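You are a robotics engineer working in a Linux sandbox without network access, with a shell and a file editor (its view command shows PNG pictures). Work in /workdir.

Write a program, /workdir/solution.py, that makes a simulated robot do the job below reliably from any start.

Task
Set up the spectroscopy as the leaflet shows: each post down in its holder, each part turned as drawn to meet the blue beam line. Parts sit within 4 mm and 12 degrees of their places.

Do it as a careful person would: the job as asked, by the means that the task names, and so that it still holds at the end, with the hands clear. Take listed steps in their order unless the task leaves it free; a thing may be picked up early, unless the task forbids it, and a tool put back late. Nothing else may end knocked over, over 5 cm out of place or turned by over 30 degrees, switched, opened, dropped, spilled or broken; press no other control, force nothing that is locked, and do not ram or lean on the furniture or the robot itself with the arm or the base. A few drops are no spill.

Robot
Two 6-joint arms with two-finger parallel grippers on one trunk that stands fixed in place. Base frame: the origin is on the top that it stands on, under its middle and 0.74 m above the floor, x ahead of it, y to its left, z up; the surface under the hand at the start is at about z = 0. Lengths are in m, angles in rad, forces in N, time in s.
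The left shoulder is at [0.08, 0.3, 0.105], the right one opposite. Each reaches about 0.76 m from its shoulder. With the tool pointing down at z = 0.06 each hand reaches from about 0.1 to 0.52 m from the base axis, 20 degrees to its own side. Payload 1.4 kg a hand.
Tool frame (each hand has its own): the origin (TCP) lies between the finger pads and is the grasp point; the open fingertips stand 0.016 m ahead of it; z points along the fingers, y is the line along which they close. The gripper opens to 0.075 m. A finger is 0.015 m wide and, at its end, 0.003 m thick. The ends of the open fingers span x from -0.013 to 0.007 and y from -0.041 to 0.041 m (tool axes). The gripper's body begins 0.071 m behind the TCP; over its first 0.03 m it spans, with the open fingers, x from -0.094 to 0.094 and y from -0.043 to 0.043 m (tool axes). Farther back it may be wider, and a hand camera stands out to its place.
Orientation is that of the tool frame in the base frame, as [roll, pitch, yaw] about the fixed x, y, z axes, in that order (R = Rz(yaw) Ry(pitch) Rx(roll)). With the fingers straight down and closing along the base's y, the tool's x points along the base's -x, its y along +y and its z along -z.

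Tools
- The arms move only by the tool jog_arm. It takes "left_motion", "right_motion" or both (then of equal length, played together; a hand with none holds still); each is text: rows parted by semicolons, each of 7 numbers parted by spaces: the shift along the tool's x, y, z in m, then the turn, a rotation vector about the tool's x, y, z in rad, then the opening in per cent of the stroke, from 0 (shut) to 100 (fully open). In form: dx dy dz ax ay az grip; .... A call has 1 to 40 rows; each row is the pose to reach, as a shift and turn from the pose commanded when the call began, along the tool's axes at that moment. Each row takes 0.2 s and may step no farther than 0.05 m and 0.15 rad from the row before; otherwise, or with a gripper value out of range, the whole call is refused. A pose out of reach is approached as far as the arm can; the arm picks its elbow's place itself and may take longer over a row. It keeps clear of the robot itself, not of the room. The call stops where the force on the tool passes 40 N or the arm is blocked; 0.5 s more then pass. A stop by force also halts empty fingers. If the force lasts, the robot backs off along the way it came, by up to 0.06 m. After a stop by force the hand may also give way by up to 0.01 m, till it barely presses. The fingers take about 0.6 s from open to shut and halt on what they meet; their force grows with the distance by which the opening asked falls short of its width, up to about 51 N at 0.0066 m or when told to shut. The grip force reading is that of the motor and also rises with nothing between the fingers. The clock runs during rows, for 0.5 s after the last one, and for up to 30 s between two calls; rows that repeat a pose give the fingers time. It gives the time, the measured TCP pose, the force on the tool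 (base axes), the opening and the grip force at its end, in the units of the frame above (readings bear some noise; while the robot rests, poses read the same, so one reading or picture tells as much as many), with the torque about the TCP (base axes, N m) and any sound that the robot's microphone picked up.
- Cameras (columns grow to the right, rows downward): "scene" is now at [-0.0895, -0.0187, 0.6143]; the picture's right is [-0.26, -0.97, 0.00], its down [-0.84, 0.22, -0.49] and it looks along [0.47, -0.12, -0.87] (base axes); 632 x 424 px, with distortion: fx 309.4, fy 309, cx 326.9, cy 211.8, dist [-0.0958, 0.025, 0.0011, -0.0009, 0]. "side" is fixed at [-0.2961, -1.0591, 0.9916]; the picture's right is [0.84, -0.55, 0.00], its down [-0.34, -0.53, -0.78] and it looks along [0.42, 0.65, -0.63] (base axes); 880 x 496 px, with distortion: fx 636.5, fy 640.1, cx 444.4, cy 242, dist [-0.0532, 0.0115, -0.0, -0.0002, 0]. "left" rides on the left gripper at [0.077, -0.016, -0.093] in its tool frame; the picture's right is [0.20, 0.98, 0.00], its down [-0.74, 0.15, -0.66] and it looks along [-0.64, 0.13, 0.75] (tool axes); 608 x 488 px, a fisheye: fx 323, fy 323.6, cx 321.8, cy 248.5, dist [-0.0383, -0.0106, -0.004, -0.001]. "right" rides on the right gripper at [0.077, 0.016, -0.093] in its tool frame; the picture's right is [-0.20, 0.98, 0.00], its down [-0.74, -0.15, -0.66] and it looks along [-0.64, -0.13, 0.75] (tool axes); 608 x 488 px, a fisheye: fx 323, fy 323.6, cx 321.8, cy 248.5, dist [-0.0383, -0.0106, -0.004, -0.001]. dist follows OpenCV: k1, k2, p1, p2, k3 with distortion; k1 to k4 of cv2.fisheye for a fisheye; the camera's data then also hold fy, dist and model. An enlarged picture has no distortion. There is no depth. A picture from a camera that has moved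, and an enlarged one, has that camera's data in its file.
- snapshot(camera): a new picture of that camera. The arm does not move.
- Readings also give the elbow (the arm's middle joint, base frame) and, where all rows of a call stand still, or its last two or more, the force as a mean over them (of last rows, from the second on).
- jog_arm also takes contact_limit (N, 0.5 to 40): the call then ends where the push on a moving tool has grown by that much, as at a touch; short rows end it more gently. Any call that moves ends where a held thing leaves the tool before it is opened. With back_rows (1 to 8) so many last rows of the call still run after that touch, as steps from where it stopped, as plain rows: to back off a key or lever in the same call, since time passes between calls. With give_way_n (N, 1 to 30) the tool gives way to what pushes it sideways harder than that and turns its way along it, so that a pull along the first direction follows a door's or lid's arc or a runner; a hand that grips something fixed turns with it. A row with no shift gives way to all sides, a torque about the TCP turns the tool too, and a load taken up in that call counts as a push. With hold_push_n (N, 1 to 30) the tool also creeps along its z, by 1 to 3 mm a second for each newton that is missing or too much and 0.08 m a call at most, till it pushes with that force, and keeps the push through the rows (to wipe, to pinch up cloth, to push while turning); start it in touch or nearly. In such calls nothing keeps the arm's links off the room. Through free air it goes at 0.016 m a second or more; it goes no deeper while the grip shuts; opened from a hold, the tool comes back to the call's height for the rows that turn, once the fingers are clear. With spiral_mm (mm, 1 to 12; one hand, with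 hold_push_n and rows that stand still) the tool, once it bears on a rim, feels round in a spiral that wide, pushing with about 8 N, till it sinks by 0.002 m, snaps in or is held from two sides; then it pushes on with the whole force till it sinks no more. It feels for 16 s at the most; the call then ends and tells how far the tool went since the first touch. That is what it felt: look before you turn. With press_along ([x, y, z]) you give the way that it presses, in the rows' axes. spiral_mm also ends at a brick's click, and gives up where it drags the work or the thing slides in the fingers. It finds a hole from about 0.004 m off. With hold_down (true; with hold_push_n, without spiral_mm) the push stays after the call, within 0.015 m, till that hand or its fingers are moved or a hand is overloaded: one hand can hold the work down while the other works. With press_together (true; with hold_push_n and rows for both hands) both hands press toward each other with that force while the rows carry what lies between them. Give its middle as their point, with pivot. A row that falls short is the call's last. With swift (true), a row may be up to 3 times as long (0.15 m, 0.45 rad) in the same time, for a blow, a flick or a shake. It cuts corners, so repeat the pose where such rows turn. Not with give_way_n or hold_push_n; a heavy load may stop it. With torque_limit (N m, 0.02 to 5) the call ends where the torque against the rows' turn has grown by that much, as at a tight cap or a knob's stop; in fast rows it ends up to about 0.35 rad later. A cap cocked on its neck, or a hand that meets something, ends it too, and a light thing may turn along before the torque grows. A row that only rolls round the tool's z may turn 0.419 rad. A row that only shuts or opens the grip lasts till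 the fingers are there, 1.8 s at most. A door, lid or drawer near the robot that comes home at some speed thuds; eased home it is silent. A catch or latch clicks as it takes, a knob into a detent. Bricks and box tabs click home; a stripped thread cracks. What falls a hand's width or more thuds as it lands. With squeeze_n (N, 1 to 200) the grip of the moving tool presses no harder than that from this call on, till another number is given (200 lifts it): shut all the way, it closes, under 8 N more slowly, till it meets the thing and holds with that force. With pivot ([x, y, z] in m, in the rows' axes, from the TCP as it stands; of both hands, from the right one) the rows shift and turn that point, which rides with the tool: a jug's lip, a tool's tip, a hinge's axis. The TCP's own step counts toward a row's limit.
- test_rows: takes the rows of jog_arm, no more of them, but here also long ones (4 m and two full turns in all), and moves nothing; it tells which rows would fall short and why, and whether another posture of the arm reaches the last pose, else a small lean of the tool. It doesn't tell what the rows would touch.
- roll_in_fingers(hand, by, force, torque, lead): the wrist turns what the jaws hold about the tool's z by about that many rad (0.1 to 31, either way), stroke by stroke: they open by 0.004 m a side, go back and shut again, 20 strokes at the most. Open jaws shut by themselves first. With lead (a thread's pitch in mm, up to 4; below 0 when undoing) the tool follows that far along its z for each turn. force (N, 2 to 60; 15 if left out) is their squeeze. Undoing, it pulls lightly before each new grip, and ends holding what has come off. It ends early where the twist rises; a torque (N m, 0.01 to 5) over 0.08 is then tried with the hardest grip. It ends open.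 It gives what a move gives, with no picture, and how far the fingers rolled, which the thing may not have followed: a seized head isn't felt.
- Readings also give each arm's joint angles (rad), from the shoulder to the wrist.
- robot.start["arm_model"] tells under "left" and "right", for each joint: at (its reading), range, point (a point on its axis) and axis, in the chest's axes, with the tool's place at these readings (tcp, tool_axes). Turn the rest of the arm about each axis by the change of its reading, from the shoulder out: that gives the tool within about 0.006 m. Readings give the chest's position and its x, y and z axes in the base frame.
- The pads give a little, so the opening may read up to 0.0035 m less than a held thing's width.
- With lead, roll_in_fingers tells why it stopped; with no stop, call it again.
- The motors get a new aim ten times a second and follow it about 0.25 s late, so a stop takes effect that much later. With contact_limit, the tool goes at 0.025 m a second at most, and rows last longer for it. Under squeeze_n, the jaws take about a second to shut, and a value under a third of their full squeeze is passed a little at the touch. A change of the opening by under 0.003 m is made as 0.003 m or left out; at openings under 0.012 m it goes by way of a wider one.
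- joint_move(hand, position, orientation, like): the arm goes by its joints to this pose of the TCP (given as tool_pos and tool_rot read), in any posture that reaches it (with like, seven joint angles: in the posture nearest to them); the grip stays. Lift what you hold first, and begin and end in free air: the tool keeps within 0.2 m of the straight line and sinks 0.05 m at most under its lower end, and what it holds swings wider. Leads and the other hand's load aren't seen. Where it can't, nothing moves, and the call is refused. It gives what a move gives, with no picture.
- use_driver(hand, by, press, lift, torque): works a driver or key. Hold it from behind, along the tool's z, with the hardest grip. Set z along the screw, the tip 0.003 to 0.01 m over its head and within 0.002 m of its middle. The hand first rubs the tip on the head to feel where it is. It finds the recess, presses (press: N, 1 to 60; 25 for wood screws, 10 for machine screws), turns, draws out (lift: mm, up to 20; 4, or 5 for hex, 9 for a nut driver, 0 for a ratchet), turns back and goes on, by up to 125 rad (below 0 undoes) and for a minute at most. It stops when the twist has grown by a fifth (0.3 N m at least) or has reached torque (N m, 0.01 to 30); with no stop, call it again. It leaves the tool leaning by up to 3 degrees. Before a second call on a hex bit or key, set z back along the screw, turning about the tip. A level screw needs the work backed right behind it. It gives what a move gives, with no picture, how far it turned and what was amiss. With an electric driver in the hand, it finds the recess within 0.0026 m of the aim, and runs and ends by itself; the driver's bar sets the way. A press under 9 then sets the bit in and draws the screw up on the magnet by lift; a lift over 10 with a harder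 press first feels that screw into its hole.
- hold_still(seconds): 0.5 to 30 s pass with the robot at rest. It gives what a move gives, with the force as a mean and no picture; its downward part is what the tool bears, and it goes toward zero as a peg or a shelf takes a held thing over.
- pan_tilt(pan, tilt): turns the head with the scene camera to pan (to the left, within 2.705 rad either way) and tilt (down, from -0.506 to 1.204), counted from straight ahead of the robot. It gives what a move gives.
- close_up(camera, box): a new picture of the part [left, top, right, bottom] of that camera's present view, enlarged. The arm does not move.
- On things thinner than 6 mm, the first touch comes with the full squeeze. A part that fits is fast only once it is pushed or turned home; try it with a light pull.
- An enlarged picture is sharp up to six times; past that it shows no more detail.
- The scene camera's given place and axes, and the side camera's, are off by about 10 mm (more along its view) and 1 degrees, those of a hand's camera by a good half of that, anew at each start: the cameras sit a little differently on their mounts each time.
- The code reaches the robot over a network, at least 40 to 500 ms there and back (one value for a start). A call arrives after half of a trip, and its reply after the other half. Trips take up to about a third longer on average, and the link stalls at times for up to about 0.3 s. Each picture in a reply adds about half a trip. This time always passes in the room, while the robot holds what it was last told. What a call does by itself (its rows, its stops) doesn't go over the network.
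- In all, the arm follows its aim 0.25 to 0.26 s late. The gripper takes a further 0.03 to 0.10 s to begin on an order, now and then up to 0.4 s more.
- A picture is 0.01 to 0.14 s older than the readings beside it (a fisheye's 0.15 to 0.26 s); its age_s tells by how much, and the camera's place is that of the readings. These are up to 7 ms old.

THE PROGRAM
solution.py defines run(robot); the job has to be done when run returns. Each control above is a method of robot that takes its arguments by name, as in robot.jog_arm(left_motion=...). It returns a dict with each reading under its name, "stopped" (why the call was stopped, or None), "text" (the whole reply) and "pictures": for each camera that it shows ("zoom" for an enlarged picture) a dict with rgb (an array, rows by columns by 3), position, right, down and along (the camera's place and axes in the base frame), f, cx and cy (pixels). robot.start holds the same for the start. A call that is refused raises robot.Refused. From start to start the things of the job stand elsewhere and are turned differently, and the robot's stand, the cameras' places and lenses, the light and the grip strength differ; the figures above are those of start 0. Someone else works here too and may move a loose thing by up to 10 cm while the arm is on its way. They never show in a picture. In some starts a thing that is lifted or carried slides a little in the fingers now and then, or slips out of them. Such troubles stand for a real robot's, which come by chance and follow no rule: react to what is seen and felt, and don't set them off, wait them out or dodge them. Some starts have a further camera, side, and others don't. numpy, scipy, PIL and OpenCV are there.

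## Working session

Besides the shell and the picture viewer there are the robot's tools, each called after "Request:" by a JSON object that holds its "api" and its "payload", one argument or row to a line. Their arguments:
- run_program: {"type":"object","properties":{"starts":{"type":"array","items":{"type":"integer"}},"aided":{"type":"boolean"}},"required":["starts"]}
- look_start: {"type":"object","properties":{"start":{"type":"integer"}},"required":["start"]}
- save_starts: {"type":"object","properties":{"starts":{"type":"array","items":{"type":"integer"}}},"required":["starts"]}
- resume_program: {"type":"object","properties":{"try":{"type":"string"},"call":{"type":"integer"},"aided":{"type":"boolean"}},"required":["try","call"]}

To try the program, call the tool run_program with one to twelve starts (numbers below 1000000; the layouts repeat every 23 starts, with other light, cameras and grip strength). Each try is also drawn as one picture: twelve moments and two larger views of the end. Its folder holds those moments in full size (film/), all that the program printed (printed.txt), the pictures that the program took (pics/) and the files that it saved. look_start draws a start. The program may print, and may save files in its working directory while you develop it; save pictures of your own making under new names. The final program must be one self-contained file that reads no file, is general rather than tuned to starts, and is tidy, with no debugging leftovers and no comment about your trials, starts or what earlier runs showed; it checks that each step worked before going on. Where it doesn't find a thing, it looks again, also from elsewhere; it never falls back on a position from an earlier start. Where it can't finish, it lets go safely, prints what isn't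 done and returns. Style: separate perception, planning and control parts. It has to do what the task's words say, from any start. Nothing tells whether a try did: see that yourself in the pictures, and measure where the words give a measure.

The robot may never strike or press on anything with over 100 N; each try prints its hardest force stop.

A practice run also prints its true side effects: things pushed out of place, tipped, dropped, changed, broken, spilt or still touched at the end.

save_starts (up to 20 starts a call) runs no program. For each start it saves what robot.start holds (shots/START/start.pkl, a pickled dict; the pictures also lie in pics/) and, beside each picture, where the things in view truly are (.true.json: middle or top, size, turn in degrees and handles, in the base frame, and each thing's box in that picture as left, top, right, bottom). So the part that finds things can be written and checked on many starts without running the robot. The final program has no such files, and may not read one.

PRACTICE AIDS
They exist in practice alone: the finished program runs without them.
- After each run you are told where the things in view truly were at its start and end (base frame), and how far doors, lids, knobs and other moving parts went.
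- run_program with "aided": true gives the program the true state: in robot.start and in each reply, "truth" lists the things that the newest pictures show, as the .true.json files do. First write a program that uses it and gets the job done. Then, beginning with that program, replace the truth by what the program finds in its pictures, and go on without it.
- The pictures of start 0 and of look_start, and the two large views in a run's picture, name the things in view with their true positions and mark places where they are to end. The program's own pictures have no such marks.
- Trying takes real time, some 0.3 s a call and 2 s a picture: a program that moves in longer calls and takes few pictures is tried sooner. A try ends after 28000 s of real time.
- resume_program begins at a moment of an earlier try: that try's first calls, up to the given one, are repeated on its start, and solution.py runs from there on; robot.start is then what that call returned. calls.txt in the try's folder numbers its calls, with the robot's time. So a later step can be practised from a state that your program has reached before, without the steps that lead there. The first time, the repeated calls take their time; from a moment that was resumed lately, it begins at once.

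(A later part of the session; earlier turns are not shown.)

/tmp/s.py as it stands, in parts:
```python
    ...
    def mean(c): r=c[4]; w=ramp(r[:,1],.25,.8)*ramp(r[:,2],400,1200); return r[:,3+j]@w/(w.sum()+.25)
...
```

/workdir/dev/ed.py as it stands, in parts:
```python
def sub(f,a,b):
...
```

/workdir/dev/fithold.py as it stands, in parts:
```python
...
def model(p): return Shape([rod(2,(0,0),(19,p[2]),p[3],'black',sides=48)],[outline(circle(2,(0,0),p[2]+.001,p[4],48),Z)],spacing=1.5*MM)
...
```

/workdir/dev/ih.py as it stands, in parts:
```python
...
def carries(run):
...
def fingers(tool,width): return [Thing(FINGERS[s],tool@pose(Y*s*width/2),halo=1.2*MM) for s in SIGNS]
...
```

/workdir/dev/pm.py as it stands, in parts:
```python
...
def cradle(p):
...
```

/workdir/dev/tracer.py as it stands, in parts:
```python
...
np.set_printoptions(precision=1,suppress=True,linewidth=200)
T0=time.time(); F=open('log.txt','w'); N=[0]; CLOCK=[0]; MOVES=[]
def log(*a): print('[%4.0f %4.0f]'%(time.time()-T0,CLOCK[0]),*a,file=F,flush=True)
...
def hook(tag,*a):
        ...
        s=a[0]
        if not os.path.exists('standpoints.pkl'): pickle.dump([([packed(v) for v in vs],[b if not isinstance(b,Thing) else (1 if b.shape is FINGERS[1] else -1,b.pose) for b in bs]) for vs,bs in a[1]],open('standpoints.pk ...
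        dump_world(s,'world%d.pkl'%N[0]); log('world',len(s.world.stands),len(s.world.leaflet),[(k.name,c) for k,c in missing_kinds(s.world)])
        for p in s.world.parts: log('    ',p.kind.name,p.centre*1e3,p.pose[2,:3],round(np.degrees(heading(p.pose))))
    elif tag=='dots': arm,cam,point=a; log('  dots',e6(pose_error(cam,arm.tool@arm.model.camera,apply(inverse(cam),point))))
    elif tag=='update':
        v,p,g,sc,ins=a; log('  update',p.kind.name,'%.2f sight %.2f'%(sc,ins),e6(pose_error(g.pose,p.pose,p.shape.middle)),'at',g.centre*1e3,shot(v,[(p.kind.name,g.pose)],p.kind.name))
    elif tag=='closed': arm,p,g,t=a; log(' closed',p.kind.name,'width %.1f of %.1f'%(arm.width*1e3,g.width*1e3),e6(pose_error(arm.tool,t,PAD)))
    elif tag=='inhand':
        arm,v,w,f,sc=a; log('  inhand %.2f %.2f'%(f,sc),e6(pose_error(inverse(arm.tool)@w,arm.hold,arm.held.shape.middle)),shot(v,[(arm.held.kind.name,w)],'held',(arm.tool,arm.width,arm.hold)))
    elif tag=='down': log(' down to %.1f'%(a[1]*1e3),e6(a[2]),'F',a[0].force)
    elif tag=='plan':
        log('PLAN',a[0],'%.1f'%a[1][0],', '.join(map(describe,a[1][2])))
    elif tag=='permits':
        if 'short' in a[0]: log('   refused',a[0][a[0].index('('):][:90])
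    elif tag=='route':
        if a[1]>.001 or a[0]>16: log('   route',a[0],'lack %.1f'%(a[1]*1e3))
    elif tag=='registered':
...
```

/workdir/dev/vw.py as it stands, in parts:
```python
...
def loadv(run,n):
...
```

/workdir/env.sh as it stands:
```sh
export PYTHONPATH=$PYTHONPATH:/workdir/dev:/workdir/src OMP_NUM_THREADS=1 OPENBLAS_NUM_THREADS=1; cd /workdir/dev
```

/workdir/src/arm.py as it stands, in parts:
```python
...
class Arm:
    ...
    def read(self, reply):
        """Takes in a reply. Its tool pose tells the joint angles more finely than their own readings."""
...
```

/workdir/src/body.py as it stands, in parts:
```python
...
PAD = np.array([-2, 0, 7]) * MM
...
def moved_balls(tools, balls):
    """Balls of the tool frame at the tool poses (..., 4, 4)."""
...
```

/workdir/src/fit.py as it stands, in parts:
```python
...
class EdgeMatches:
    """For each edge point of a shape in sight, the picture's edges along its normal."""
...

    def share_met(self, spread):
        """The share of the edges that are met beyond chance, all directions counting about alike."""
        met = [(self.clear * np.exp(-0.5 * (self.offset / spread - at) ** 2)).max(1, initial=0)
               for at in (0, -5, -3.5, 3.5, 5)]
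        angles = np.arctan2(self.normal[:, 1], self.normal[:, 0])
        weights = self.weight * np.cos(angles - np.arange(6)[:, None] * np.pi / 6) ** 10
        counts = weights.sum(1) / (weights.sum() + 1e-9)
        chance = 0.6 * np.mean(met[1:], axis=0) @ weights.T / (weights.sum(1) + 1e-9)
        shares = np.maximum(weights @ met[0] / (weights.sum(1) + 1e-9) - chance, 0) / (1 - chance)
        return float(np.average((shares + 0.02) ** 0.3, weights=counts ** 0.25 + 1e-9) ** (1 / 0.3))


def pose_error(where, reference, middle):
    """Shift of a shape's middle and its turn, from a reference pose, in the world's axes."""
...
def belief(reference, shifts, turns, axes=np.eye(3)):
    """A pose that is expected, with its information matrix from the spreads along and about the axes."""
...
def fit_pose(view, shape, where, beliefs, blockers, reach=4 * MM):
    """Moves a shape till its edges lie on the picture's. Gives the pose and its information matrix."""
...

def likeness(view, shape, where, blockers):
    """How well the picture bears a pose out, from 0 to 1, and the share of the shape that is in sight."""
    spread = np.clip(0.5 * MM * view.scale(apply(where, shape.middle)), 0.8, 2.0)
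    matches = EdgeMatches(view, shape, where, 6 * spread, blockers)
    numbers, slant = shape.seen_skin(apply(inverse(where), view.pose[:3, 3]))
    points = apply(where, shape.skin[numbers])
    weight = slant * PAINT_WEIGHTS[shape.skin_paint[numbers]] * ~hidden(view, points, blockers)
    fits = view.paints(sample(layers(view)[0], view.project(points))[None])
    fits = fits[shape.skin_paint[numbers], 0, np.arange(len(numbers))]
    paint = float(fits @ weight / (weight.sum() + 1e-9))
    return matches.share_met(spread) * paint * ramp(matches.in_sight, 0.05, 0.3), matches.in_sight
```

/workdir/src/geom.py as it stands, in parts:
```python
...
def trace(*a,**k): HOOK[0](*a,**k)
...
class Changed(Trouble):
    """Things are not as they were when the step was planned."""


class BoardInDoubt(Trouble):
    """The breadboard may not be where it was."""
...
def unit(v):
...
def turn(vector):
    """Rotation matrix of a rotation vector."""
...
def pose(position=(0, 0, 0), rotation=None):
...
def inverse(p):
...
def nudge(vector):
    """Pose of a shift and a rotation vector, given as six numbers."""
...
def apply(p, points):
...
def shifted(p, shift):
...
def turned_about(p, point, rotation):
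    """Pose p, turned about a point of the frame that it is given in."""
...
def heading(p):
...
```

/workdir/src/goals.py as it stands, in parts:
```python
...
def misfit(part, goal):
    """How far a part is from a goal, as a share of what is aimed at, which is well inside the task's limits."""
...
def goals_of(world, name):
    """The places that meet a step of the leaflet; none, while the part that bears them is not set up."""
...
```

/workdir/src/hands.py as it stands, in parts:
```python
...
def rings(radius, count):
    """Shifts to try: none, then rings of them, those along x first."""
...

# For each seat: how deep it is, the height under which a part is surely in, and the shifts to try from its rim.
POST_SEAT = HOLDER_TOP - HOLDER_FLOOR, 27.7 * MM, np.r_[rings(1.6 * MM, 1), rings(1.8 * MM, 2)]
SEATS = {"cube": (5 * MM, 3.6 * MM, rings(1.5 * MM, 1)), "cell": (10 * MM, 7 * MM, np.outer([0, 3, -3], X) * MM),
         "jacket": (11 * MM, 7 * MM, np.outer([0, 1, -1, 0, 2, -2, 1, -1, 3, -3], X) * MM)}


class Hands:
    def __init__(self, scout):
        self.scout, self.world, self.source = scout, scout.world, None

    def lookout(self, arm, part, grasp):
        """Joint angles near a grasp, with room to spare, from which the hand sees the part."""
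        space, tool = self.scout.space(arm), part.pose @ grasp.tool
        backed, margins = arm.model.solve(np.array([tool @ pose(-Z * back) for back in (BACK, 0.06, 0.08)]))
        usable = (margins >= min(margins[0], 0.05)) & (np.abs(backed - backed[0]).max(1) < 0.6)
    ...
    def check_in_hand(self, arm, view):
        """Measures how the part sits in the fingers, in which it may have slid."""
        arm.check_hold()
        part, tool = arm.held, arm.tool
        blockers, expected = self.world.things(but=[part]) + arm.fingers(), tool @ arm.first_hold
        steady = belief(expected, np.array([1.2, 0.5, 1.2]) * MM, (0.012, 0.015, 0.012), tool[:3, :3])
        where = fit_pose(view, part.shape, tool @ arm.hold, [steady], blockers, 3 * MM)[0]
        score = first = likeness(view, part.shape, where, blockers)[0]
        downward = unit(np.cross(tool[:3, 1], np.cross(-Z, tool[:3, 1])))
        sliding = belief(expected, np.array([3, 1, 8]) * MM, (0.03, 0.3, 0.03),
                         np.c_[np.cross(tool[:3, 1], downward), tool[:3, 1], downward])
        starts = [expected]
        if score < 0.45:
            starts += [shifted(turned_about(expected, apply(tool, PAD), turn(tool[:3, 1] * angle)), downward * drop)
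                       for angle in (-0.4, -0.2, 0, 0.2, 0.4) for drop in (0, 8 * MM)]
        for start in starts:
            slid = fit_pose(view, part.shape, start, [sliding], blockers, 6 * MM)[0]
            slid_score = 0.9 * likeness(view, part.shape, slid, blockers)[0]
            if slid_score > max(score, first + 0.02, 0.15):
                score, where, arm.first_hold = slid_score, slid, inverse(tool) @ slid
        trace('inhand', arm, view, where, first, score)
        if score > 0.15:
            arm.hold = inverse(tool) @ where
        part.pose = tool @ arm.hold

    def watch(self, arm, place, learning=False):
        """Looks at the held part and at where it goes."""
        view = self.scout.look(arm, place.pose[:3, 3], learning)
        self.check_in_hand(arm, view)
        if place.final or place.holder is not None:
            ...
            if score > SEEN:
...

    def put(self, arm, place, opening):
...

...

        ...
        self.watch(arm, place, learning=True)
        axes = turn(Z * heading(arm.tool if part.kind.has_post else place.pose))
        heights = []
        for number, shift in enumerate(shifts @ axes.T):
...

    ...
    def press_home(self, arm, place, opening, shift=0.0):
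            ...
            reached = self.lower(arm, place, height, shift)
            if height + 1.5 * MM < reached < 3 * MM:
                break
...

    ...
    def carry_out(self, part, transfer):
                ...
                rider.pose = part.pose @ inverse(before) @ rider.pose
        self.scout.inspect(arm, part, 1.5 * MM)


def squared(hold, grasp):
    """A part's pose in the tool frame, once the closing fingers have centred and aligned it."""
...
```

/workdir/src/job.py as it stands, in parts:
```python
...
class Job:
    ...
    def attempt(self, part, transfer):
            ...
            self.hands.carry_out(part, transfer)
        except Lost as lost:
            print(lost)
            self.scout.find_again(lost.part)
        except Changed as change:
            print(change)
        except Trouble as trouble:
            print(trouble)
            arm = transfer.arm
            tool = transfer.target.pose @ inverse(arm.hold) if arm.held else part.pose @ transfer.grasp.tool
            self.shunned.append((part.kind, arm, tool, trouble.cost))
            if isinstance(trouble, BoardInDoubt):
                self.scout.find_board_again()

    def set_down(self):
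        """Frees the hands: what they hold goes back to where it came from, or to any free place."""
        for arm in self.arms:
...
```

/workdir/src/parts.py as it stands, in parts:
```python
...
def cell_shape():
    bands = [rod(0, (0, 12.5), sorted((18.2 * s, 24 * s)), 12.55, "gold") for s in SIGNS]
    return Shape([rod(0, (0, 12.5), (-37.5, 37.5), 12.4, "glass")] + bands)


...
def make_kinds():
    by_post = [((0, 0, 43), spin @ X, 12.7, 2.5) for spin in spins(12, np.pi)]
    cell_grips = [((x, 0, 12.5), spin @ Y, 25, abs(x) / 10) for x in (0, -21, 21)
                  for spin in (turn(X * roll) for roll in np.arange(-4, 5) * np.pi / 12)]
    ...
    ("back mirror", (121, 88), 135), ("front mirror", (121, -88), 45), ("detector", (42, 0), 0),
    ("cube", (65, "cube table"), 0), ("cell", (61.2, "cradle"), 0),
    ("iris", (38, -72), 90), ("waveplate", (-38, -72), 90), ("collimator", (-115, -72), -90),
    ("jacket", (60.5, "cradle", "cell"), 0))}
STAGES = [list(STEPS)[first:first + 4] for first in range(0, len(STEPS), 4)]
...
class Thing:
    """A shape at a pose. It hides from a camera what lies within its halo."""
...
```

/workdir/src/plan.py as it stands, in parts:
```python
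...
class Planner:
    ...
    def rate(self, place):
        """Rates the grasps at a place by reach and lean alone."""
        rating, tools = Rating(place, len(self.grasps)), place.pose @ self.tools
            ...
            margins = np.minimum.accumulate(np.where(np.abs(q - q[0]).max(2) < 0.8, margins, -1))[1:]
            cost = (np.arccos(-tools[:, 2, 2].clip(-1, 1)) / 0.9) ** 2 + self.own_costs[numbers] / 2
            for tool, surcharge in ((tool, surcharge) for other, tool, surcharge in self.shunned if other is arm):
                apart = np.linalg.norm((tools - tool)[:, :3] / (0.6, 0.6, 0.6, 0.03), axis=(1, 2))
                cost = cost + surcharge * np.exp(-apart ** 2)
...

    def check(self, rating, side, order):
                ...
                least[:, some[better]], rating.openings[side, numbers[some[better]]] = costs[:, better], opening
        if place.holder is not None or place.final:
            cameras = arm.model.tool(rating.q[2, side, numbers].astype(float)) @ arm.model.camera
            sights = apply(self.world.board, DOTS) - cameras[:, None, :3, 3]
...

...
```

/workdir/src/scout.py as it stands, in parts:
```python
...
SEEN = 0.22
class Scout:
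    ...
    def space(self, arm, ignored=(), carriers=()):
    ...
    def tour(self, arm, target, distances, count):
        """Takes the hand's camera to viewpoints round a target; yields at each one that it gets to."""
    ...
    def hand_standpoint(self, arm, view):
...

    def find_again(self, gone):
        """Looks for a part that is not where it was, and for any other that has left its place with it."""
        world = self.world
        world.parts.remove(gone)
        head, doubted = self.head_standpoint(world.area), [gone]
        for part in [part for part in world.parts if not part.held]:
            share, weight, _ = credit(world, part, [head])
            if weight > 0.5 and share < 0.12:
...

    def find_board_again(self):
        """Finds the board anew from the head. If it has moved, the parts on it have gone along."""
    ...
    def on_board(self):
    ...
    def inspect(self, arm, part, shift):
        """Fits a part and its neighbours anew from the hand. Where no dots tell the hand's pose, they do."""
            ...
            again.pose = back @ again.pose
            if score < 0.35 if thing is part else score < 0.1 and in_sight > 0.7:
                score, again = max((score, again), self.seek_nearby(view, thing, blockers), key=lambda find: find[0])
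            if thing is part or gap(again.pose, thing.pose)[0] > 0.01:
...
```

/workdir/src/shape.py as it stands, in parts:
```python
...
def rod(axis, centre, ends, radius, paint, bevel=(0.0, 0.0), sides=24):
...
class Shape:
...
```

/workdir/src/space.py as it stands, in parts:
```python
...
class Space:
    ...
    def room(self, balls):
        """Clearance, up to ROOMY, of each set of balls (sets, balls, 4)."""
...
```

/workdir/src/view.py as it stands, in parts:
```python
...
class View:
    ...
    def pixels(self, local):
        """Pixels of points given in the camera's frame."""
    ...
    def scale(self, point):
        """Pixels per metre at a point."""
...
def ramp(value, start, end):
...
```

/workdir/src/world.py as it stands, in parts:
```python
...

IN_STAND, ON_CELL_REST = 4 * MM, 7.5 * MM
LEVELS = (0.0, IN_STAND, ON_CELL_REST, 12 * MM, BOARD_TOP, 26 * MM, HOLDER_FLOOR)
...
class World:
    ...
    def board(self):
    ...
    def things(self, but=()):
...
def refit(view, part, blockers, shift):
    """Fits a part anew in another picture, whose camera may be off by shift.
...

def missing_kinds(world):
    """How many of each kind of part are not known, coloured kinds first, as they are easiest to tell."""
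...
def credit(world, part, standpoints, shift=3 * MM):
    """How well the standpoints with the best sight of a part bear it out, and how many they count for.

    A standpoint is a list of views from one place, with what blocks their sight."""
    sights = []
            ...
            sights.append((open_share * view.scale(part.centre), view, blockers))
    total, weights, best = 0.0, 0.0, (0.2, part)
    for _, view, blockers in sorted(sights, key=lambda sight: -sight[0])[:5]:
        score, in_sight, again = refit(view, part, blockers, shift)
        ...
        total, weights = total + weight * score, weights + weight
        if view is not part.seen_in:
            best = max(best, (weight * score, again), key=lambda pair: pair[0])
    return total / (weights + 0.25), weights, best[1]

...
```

View /workdir/pics/a.png

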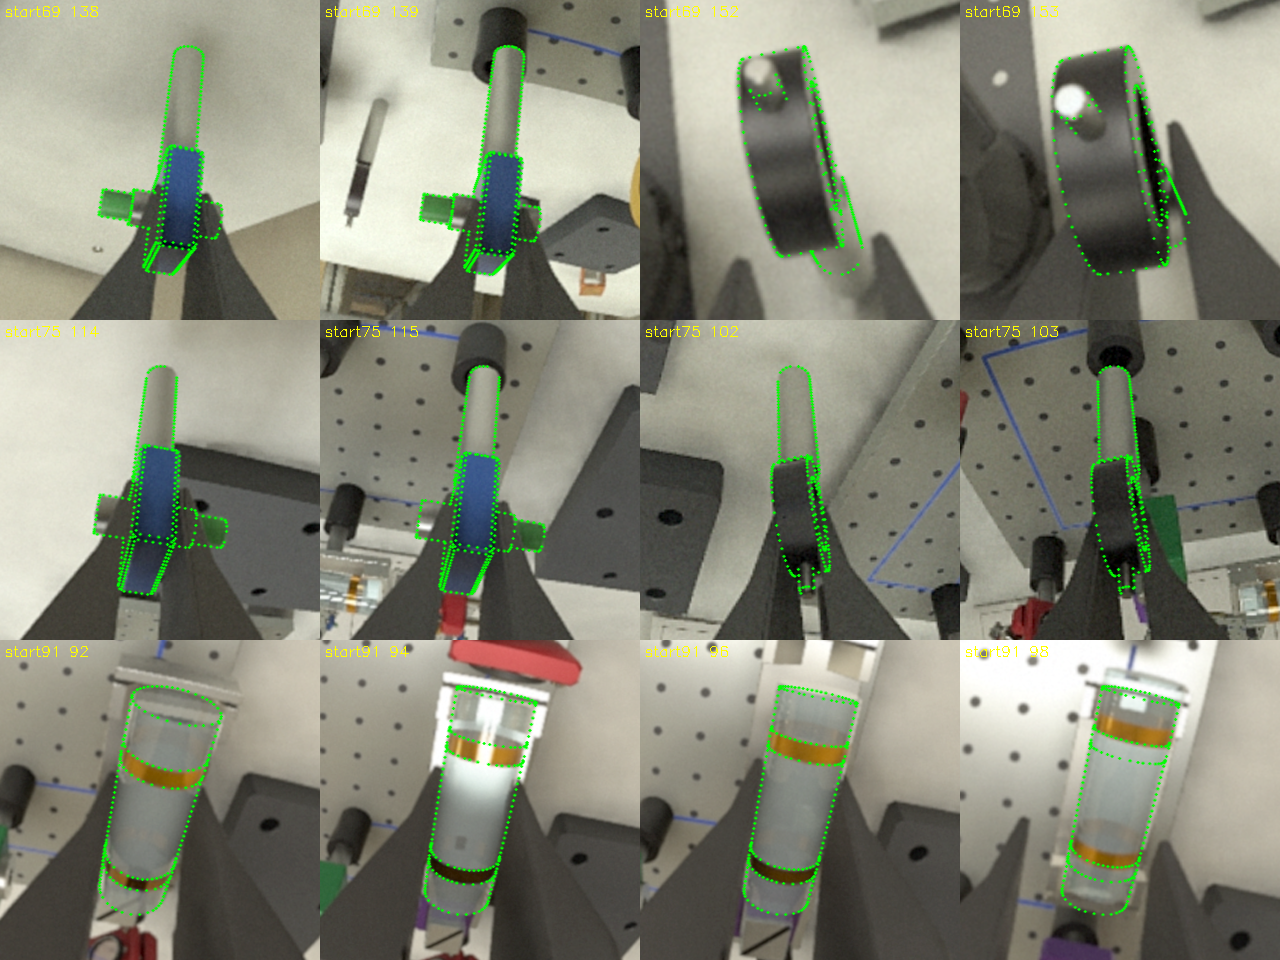

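```bash
cd /workdir; . ./env.sh
cat > /tmp/e1.py <<'EOF'
from ed import sub
# ---- fit
sub('fit','''    def share_met(self, spread):
        """The share of the edges that are met beyond chance, all directions counting about alike."""
        met = [(self.clear * np.exp(-0.5 * (self.offset / spread - at) ** 2)).max(1, initial=0)
               for at in (0, -5, -3.5, 3.5, 5)]
        angles''','''    def met(self, spread):
        """How well each point is met by an edge, and how well it would be by chance."""
        met = [(self.clear * np.exp(-0.5 * (self.offset / spread - at) ** 2)).max(1, initial=0)
               for at in (0, -5, -3.5, 3.5, 5)]
        return met[0], np.mean(met[1:], axis=0)

    def length_met(self, spread):
        """The length of the picture's edges that are explained, and that of the shape's; overlaps count once."""
        met, chance = self.met(spread)
        apart = (self.pixels[:, None] - self.pixels).astype(np.float32)
        aside = (apart * self.normal[:, None]).sum(2)
        crowd = np.exp(-(apart ** 2).sum(2) / 72 - aside ** 2 / 9) * (self.normal @ self.normal.T) ** 2
        return (met - 0.5 * chance - 0.15) @ (1 / crowd.sum(1)), (1 / crowd.sum(1)).sum()

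    def share_met(self, spread):
        """The share of the edges that are met beyond chance, all directions counting about alike."""
        met, chance = self.met(spread)
        angles''')
sub('fit','0.6 * np.mean(met[1:], axis=0) @ weights.T','0.6 * chance @ weights.T')
sub('fit','weights @ met[0] /','weights @ met /')
sub('fit','''def likeness(view, shape, where, blockers):''','''def edge_spread(view, shape, where):
    return np.clip(0.5 * MM * view.scale(apply(where, shape.middle)), 0.8, 2.0)


def likeness(view, shape, where, blockers):''')
sub('fit','''    spread = np.clip(0.5 * MM * view.scale(apply(where, shape.middle)), 0.8, 2.0)
    matches''','''    spread = edge_spread(view, shape, where)
    matches''')
open('/workdir/src/fit.py','a').write('''

def rival_fit(view, shape, where, starts, expected, blockers):
    """A fit from one of the starts that the picture bears out clearly better than the given pose, or None."""
    spread = edge_spread(view, shape, where)
    met, length = EdgeMatches(view, shape, where, 6 * spread, blockers).length_met(spread)
    least, best_gain, best = max(likeness(view, shape, where, blockers)[0], 0.25), 0.0, None
    for start in starts:
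        fit = fit_pose(view, shape, start, [expected], blockers, 5 * MM)
        if likeness(view, shape, fit[0], blockers)[0] > least:
            error = np.linalg.norm(pose_error(fit[0], where, shape.middle).reshape(2, 3), axis=1)
            gain = (EdgeMatches(view, shape, fit[0], 6 * spread, blockers).length_met(spread)[0] - met) / (length + 1)
            gain -= min(0.03 + error @ (6, 0.35), 0.2)
            if gain > best_gain:
                best_gain, best = gain, fit
    return best
''')
# ---- parts
sub('parts','''    bands = [rod(0, (0, 12.5), sorted((18.2 * s, 24 * s)), 12.55, "gold") for s in SIGNS]
    return Shape([rod(0, (0, 12.5), (-37.5, 37.5), 12.4, "glass")] + bands)''','''    bands = [rod(0, (0, 12.7), sorted((18.2 * s, 24 * s)), 12.8, "gold") for s in SIGNS]
    return Shape([rod(0, (0, 12.7), (-37.5, 37.5), 12.65, "glass")] + bands)''')
sub('parts','((x, 0, 12.5), spin @ Y, 25,','((x, 0, 12.7), spin @ Y, 25.4,')
sub('parts','(61.2, "cradle")','(62.4, "cradle")')
sub('parts','(60.5, "cradle", "cell")','(61.4, "cradle", "cell")')
sub('world','ON_CELL_REST = 4 * MM, 7.5 * MM','ON_CELL_REST = 4 * MM, 7.3 * MM')
# ---- world
sub('world','''def missing_kinds(world):''','''def shaken(view, part, blockers):
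    """A part fitted anew that may lie shifted or tilted: its score, and the part as it is seen now."""
    nudges = np.r_[np.eye(6), -np.eye(6)] * np.repeat([6 * MM, 0.2], 3)
    middle = pose(part.shape.middle)
    starts = [part.pose @ middle @ nudge(vector) @ inverse(middle) for vector in nudges]
    again = Thing(part.shape, part.pose, part.kind)
    rival = rival_fit(view, part.shape, part.pose, starts, belief(part.pose, 7 * MM, 0.2), blockers)
    again.pose, again.information = rival or (part.pose, part.information)
    return likeness(view, part.shape, again.pose, blockers)[0], again


def missing_kinds(world):''')
sub('world','''    """How well the standpoints with the best sight of a part bear it out, and how many they count for.

''','''    """How well the standpoints with the best sight of a part bear it out, how many they count for, and the
    part as they show it together.

''')
sub('world','''    total, weights, best = 0.0, 0.0, (0.2, part)
''','''    total, weights, telling = 0.0, 0.0, []
''')
sub('world','''        if view is not part.seen_in:
            best = max(best, (weight * score, again), key=lambda pair: pair[0])
    return total / (weights + 0.25), weights, best[1]''','''        telling += [(weight * score, view, blockers)] * bool(view is not part.seen_in and weight * score > 0.2)
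    for _, view, blockers in sorted(telling, key=lambda sight: sight[0]):
        part = refit(view, part, blockers, shift)[2]
    return total / (weights + 0.25), weights, part''')
# ---- scout
sub('scout','''    def find_again(self, gone):
        """Looks for a part that is not where it was, and for any other that has left its place with it."""
        world = self.world
        world.parts.remove(gone)
''','''    def nearest_arm(self, point):
        """The arm to look at a point with: the nearer one, or the one that is out already."""
        return max(self.arms, key=lambda arm: min(np.abs(arm.q - PARK).max(), 0.2) - (arm.held is not None)
                   - np.linalg.norm(arm.chain.base - point))

    def find_near(self, part):
        """Looks from several sides at where a part was, and at its seat. Tells whether it is there."""
        world, arm = self.world, self.nearest_arm(part.centre)
        views = list(self.tour(arm, part.centre, (0.14, 0.2), 3, self.hand_standpoint))
        starts = [part.pose] + [goal.pose for name in STEPS if name == part.kind.name and not part.kind.has_post
                                for goal in goals_of(world, name)[:1]]
        shift = 0.7 * MM if all(view.on_dots for (view,), _ in views) else 3 * MM
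        world.parts.remove(part)
        finds = []
        for (view,), blockers in views:
            for start in starts:
                guess = Thing(part.shape, start, part.kind)
                guess.information = belief(start, 4 * MM, 0.1)[1]
                guess = refit(view, guess, world.things() + blockers, shift)[2]
                finds.append(credit(world, shaken(view, guess, world.things() + blockers)[1], views, shift))
        world.parts.append(part)
        share, weight, again = max(finds, key=lambda find: find[0], default=(0, 0, part))
        trace('review', part, again, share, weight)
        if share > SEEN + 0.03 and weight > 0.9:
            part.pose, part.information = again.pose, again.information
        return part.pose is again.pose

    def find_again(self, gone):
        """Looks for a part that is not where it was, and for any other that has left its place with it."""
        world = self.world
        if gone in self.on_board() and self.find_near(gone):
            return
        world.parts.remove(gone)
''')
sub('scout','''        views = list(self.tour(arm, part.centre, (0.14, 0.2), 3, self.hand_standpoint))
''','''        views = [self.hand_standpoint(arm, view) for view in self.tour(arm, part.centre, (0.14, 0.2), 3)]
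''')
sub('scout','''        if share > SEEN + 0.03 and weight > 0.9:
            part.pose, part.information = again.pose, again.information
        return part.pose is again.pose
''','''        if share < SEEN + 0.03 or weight < 0.9:
            return False
        part.pose, part.information = again.pose, again.information
        return True
''')
sub('scout','''        world = self.world
        arm = max(self.arms, key=lambda arm: min(np.abs(arm.q - PARK).max(), 0.2)
                  - np.linalg.norm(arm.chain.base - world.board[:3, 3]))
        standpoints = []
''','''        world, arm, standpoints = self.world, self.nearest_arm(self.world.board[:3, 3]), []
''')
sub('scout','''            if score < 0.35 if thing is part else score < 0.1 and in_sight > 0.7:
''','''            if thing is part and score < 0.35:
                score, again = shaken(view, again, world.things(but=[part]) + blockers)
            if score < 0.35 if thing is part else score < 0.1 and in_sight > 0.7:
''')
# ---- plan
sub('plan','''            cost = (np.arccos(-tools[:, 2, 2].clip(-1, 1)) / 0.9) ** 2 + self.own_costs[numbers] / 2
''','''            cost = (np.arccos(-tools[:, 2, 2].clip(-1, 1)) / 0.9) ** 2 + self.own_costs[numbers] / 2
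            cost += 1.2 * ramp(tools[:, 2, :3] @ unit(arm.model.camera[:3, 3] - PAD), 0.65, 0.25)
''')
sub('plan','"""Rates the grasps at a place by reach and lean alone."""','"""Rates the grasps at a place by reach, by lean and by how flatly the camera looks."""')
sub('plan','''        if place.holder is not None or place.final:
            cameras''','''        lens, tools = arm.model.camera[:3, 3], place.pose @ self.tools[numbers]
        sight = np.array([(*(lens + share * (PAD - lens)), (4 + 10 * share) * MM) for share in (0.25, 0.4, 0.55, 0.7)])
        least += 4 * ramp(space.room(moved_balls(tools, sight)), 0, -10 * MM)
        if place.holder is not None or place.final:
            cameras''')
# ---- hands
a=open('/workdir/src/hands.py').read()
i,j=a.index('# For each seat'),a.index('class Hands')
a=a[:i]+'''# For each seat: how deep it is, the height under which a part is surely in, and the shifts to try from its rim.
# These reach farthest along the camera's line of sight, or along the cradle.
SEARCH = np.r_[rings(1.4 * MM, 1), rings(1.5 * MM, 2)] * (1.4, 1, 1)
POST_SEAT = HOLDER_TOP - HOLDER_FLOOR, 27.7 * MM, SEARCH
SEATS = {"cube": (5 * MM, 3.6 * MM, SEARCH), "cell": (10 * MM, 4.5 * MM, np.outer([0, 3, -3, 0, 6, -6], X) * MM),
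         "jacket": (11 * MM, 6 * MM, np.outer([0, 1, -1, 0, 2, -2, 1, -1, 3, -3, 4, -4], X) * MM)}


'''+a[j:]
i,j=a.index('        steady = belief(expected'),a.index('    def watch')
a=a[:i]+'''        closing, on_pad = tool[:3, 1], apply(tool, PAD)

        def axes_with(direction):
            aside = unit(np.cross(closing, direction))
            return np.c_[aside, closing, np.cross(aside, closing)]

        steady = belief(expected, np.array([1.2, 0.5, 2.2]) * MM, 0.014, axes_with(on_pad - view.pose[:3, 3]))
        where = fit_pose(view, part.shape, tool @ arm.hold, [steady], blockers, 3 * MM)[0]
        trace('steady', likeness(view, part.shape, where, blockers)[0])
        falling = axes_with(-Z)
        sliding = belief(expected, np.array([3, 1, 8]) * MM, (0.03, 0.3, 0.03), falling)
        starts = [shifted(turned_about(expected, on_pad, turn(closing * angle)), falling[:, 2] * drop * MM)
                  for angle in (-0.5, -0.25, 0, 0.25, 0.5) for drop in (0, 6, 12)]
        if slid := rival_fit(view, part.shape, where, starts, sliding, blockers):
            where, arm.first_hold = slid[0], inverse(tool) @ slid[0]
        score = likeness(view, part.shape, where, blockers)[0]
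        trace('inhand', arm, view, where, bool(slid), score)
        if score > 0.15:
            arm.hold = inverse(tool) @ where
        part.pose = tool @ arm.hold

'''+a[j:]
open('/workdir/src/hands.py','w').write(a)
sub('hands','''        axes = turn(Z * heading(arm.tool if part.kind.has_post else place.pose))
''','''        sight = part.centre - (arm.tool @ arm.model.camera)[:3, 3]
        axes = turn(Z * (np.arctan2(sight[1], sight[0]) if shifts is SEARCH else heading(place.pose)))
''')
sub('hands','''            if height + 1.5 * MM < reached < 3 * MM:''','''            if height + 1.5 * MM < reached < (np.inf if place.holder is None else 3 * MM):''')
sub('hands','''        self.scout.inspect(arm, part, 1.5 * MM)
''','''        self.scout.inspect(arm, part, 1.5 * MM)
        if transfer.target.final and misfit(part, transfer.target.pose) > 0.9:
            self.scout.find_near(part)
''')
sub('job','''        except Lost as lost:
            print(lost)
            self.scout.find_again(lost.part)
        except Changed as change:
            print(change)
        except Trouble as trouble:
            print(trouble)
            arm = transfer.arm
            tool = transfer.target.pose @ inverse(arm.hold) if arm.held else part.pose @ transfer.grasp.tool
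            self.shunned.append((part.kind, arm, tool, trouble.cost))
            if isinstance(trouble, BoardInDoubt):
                self.scout.find_board_again()
''','''        except Trouble as trouble:
            print(trouble)
            arm = transfer.arm
            tool = transfer.target.pose @ inverse(arm.hold) if arm.held else part.pose @ transfer.grasp.tool
            self.shunned.append((part.kind, arm, tool, trouble.cost))
            if isinstance(trouble, Lost):
                self.scout.find_again(trouble.part)
            if isinstance(trouble, BoardInDoubt):
                self.scout.find_board_again()
''')
sub('geom','''    """Things are not as they were when the step was planned."""
''','''    """Things are not as they were when the step was planned."""

    cost = 0.3
''')
sub('/workdir/dev/tracer.py',"""arm,v,w,f,sc=a; log('  inhand %.2f %.2f'%(f,sc),""","""arm,v,w,f,sc=a; log('  inhand %.2f %.2f'%(ST[0],sc)+' SLID'*f,""")
sub('/workdir/dev/tracer.py',"""    elif tag=='inhand':""","""    elif tag=='steady': ST[0]=a[0]
    elif tag=='inhand':""")
sub('/workdir/dev/tracer.py',"MOVES=[]","MOVES=[]; ST=[0]")
EOF
python /tmp/e1.py
cat > ih3.py <<'EOF'
"""replay check_in_hand on saved carries"""
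from ih import *
import job
from job import *
np.set_printoptions(precision=1,suppress=True)
t0=time.process_time() if 0 else 0
import time
for run in sys.argv[1:]:
    for c in carries(run):
        class A: pass
        a=A(); a.check_hold=lambda:None; a.first_hold=None
        H=Hands.__new__(Hands); H.world=World([]); 
        for n in c[:5]:
            v,t,(tool,width,hold)=loadv(run,n); k=KINDS[t[0][0]]
            if a.first_hold is None: a.first_hold=a.hold=h0=hold
            a.tool=tool; a.held=Thing(k.shape,tool@a.hold,k); a.fingers=lambda:fingers(tool,width); S=[]
            HOOK[0]=lambda tag,*x:S.append(x[0] if tag=='steady' else x[3:])
            before=a.hold; H.check_in_hand(a,v)
            if S[1][0]: e=pose_error(a.hold,before,k.shape.middle); print(run[-7:],n,k.name,'%.2f>%.2f'%(S[0],S[1][1]),e[:3]*1e3,np.degrees(e[3:]))
print(time.process_time())
EOF
(python ih3.py 022_start69 022_start70 022_start71 022_start73 019_start53 > /tmp/a.txt & python ih3.py 022_start75 022_start76 022_start77 022_start91 019_start51 >/tmp/b.txt; wait); cat /tmp/a.txt /tmp/b.txt
```

```text
start69 139 collimator 0.47>0.62 [ 4.7 -0.2  1.9] [ 0.3  5.5 -0.7]
start69 153 iris 0.47>0.63 [-2.3 -0.8 -2.2] [ 0.1 -5.   0.1]
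start70 24 cube table 0.24>0.69 [2.  0.6 3.4] [-1.2  0.6  0.2]
start70 56 cube 0.52>0.58 [-0.8  0.1  0.1] [ 0.4 -4.2 -0.2]
start70 108 mirror 0.55>0.61 [0.1 0.2 2.1] [ 0.1 -4.8 -0.7]
start71 106 cube 0.64>0.66 [ 0.7  0.1 -1. ] [ 0.4 -2.2 -0.3]
start71 157 collimator 0.44>0.47 [-0.2  0.1  0.4] [0.1 0.8 0.1]
start73 54 cube 0.60>0.66 [ 1.8  0.4 -2.9] [-0.5  0.   0.6]
start73 60 cube 0.30>0.35 [0.3 0.  0. ] [ 0.6 -2.7 -0.6]
start53 15 cube table 0.11>0.57 [-1.8 -0.5 11.6] [1.1 0.1 0.1]
start53 31 detector 0.15>0.60 [3.7 0.1 4.2] [-0.2  2.6  0.1]
86.667208722
start75 73 detector 0.12>0.50 [ 1.3 -0.2  7.2] [ 0.6 -2.1 -0.2]
start75 90 cell 0.10>0.32 [ 3.1 -0.5  5.1] [0.4 2.3 0.2]
start75 91 cell 0.28>0.41 [-0.2  0.3 -1.5] [-0.1 -2.1 -0.4]
start75 97 cell 0.44>0.48 [-1.  -0.2  0.9] [-0.  -3.2  0.1]
start75 115 collimator 0.39>0.49 [3.5 0.2 2.3] [-0.1  5.6 -0.2]
start75 121 jacket 0.26>0.67 [ 0.9 -0.1  3.9] [-0.2 -0.9 -0. ]
start77 56 cube 0.55>0.61 [ 1.1  0.1 -2.3] [-0.4 -1.9  0.8]
start91 41 mirror 0.31>0.40 [-1.1  0.1 -2.6] [ 0.4  3.3 -0.7]
start91 67 cube 0.55>0.66 [-0.1 -0.7 -0.7] [-0.   2.6 -0.5]
start91 72 cube 0.45>0.47 [ 6.3  1.2 -5.5] [0.3 7.  0.3]
start91 94 cell 0.13>0.35 [ 3.4 -0.2 -5.8] [  0.2 -15.2  -0.8]
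start91 102 iris 0.49>0.54 [-1.2  0.4  0.6] [ 0.5  2.1 -0.6]
start51 162 collimator 0.13>0.60 [3.9 0.4 1.8] [-0.5 -2.4  1.6]
117.669457991
```

```bash
cd /workdir; wc -l src/*.py; ls runs | tail -20
```

```text
   189 src/arm.py
    77 src/body.py
   109 src/calib.py
   141 src/fit.py
   131 src/geom.py
    43 src/goals.py
   210 src/hands.py
   166 src/job.py
    71 src/kin.py
   191 src/parts.py
   288 src/plan.py
   301 src/scout.py
   102 src/search.py
   181 src/shape.py
   145 src/space.py
   172 src/view.py
   276 src/world.py
  2793 total
020_start11
020_start13
020_start14
020_start15
020_start16
020_start4
021_start17
021_start18
021_start19
021_start20
021_start21
021_start22
022_start69
022_start70
022_start71
022_start73
022_start75
022_start76
022_start77
022_start91
```

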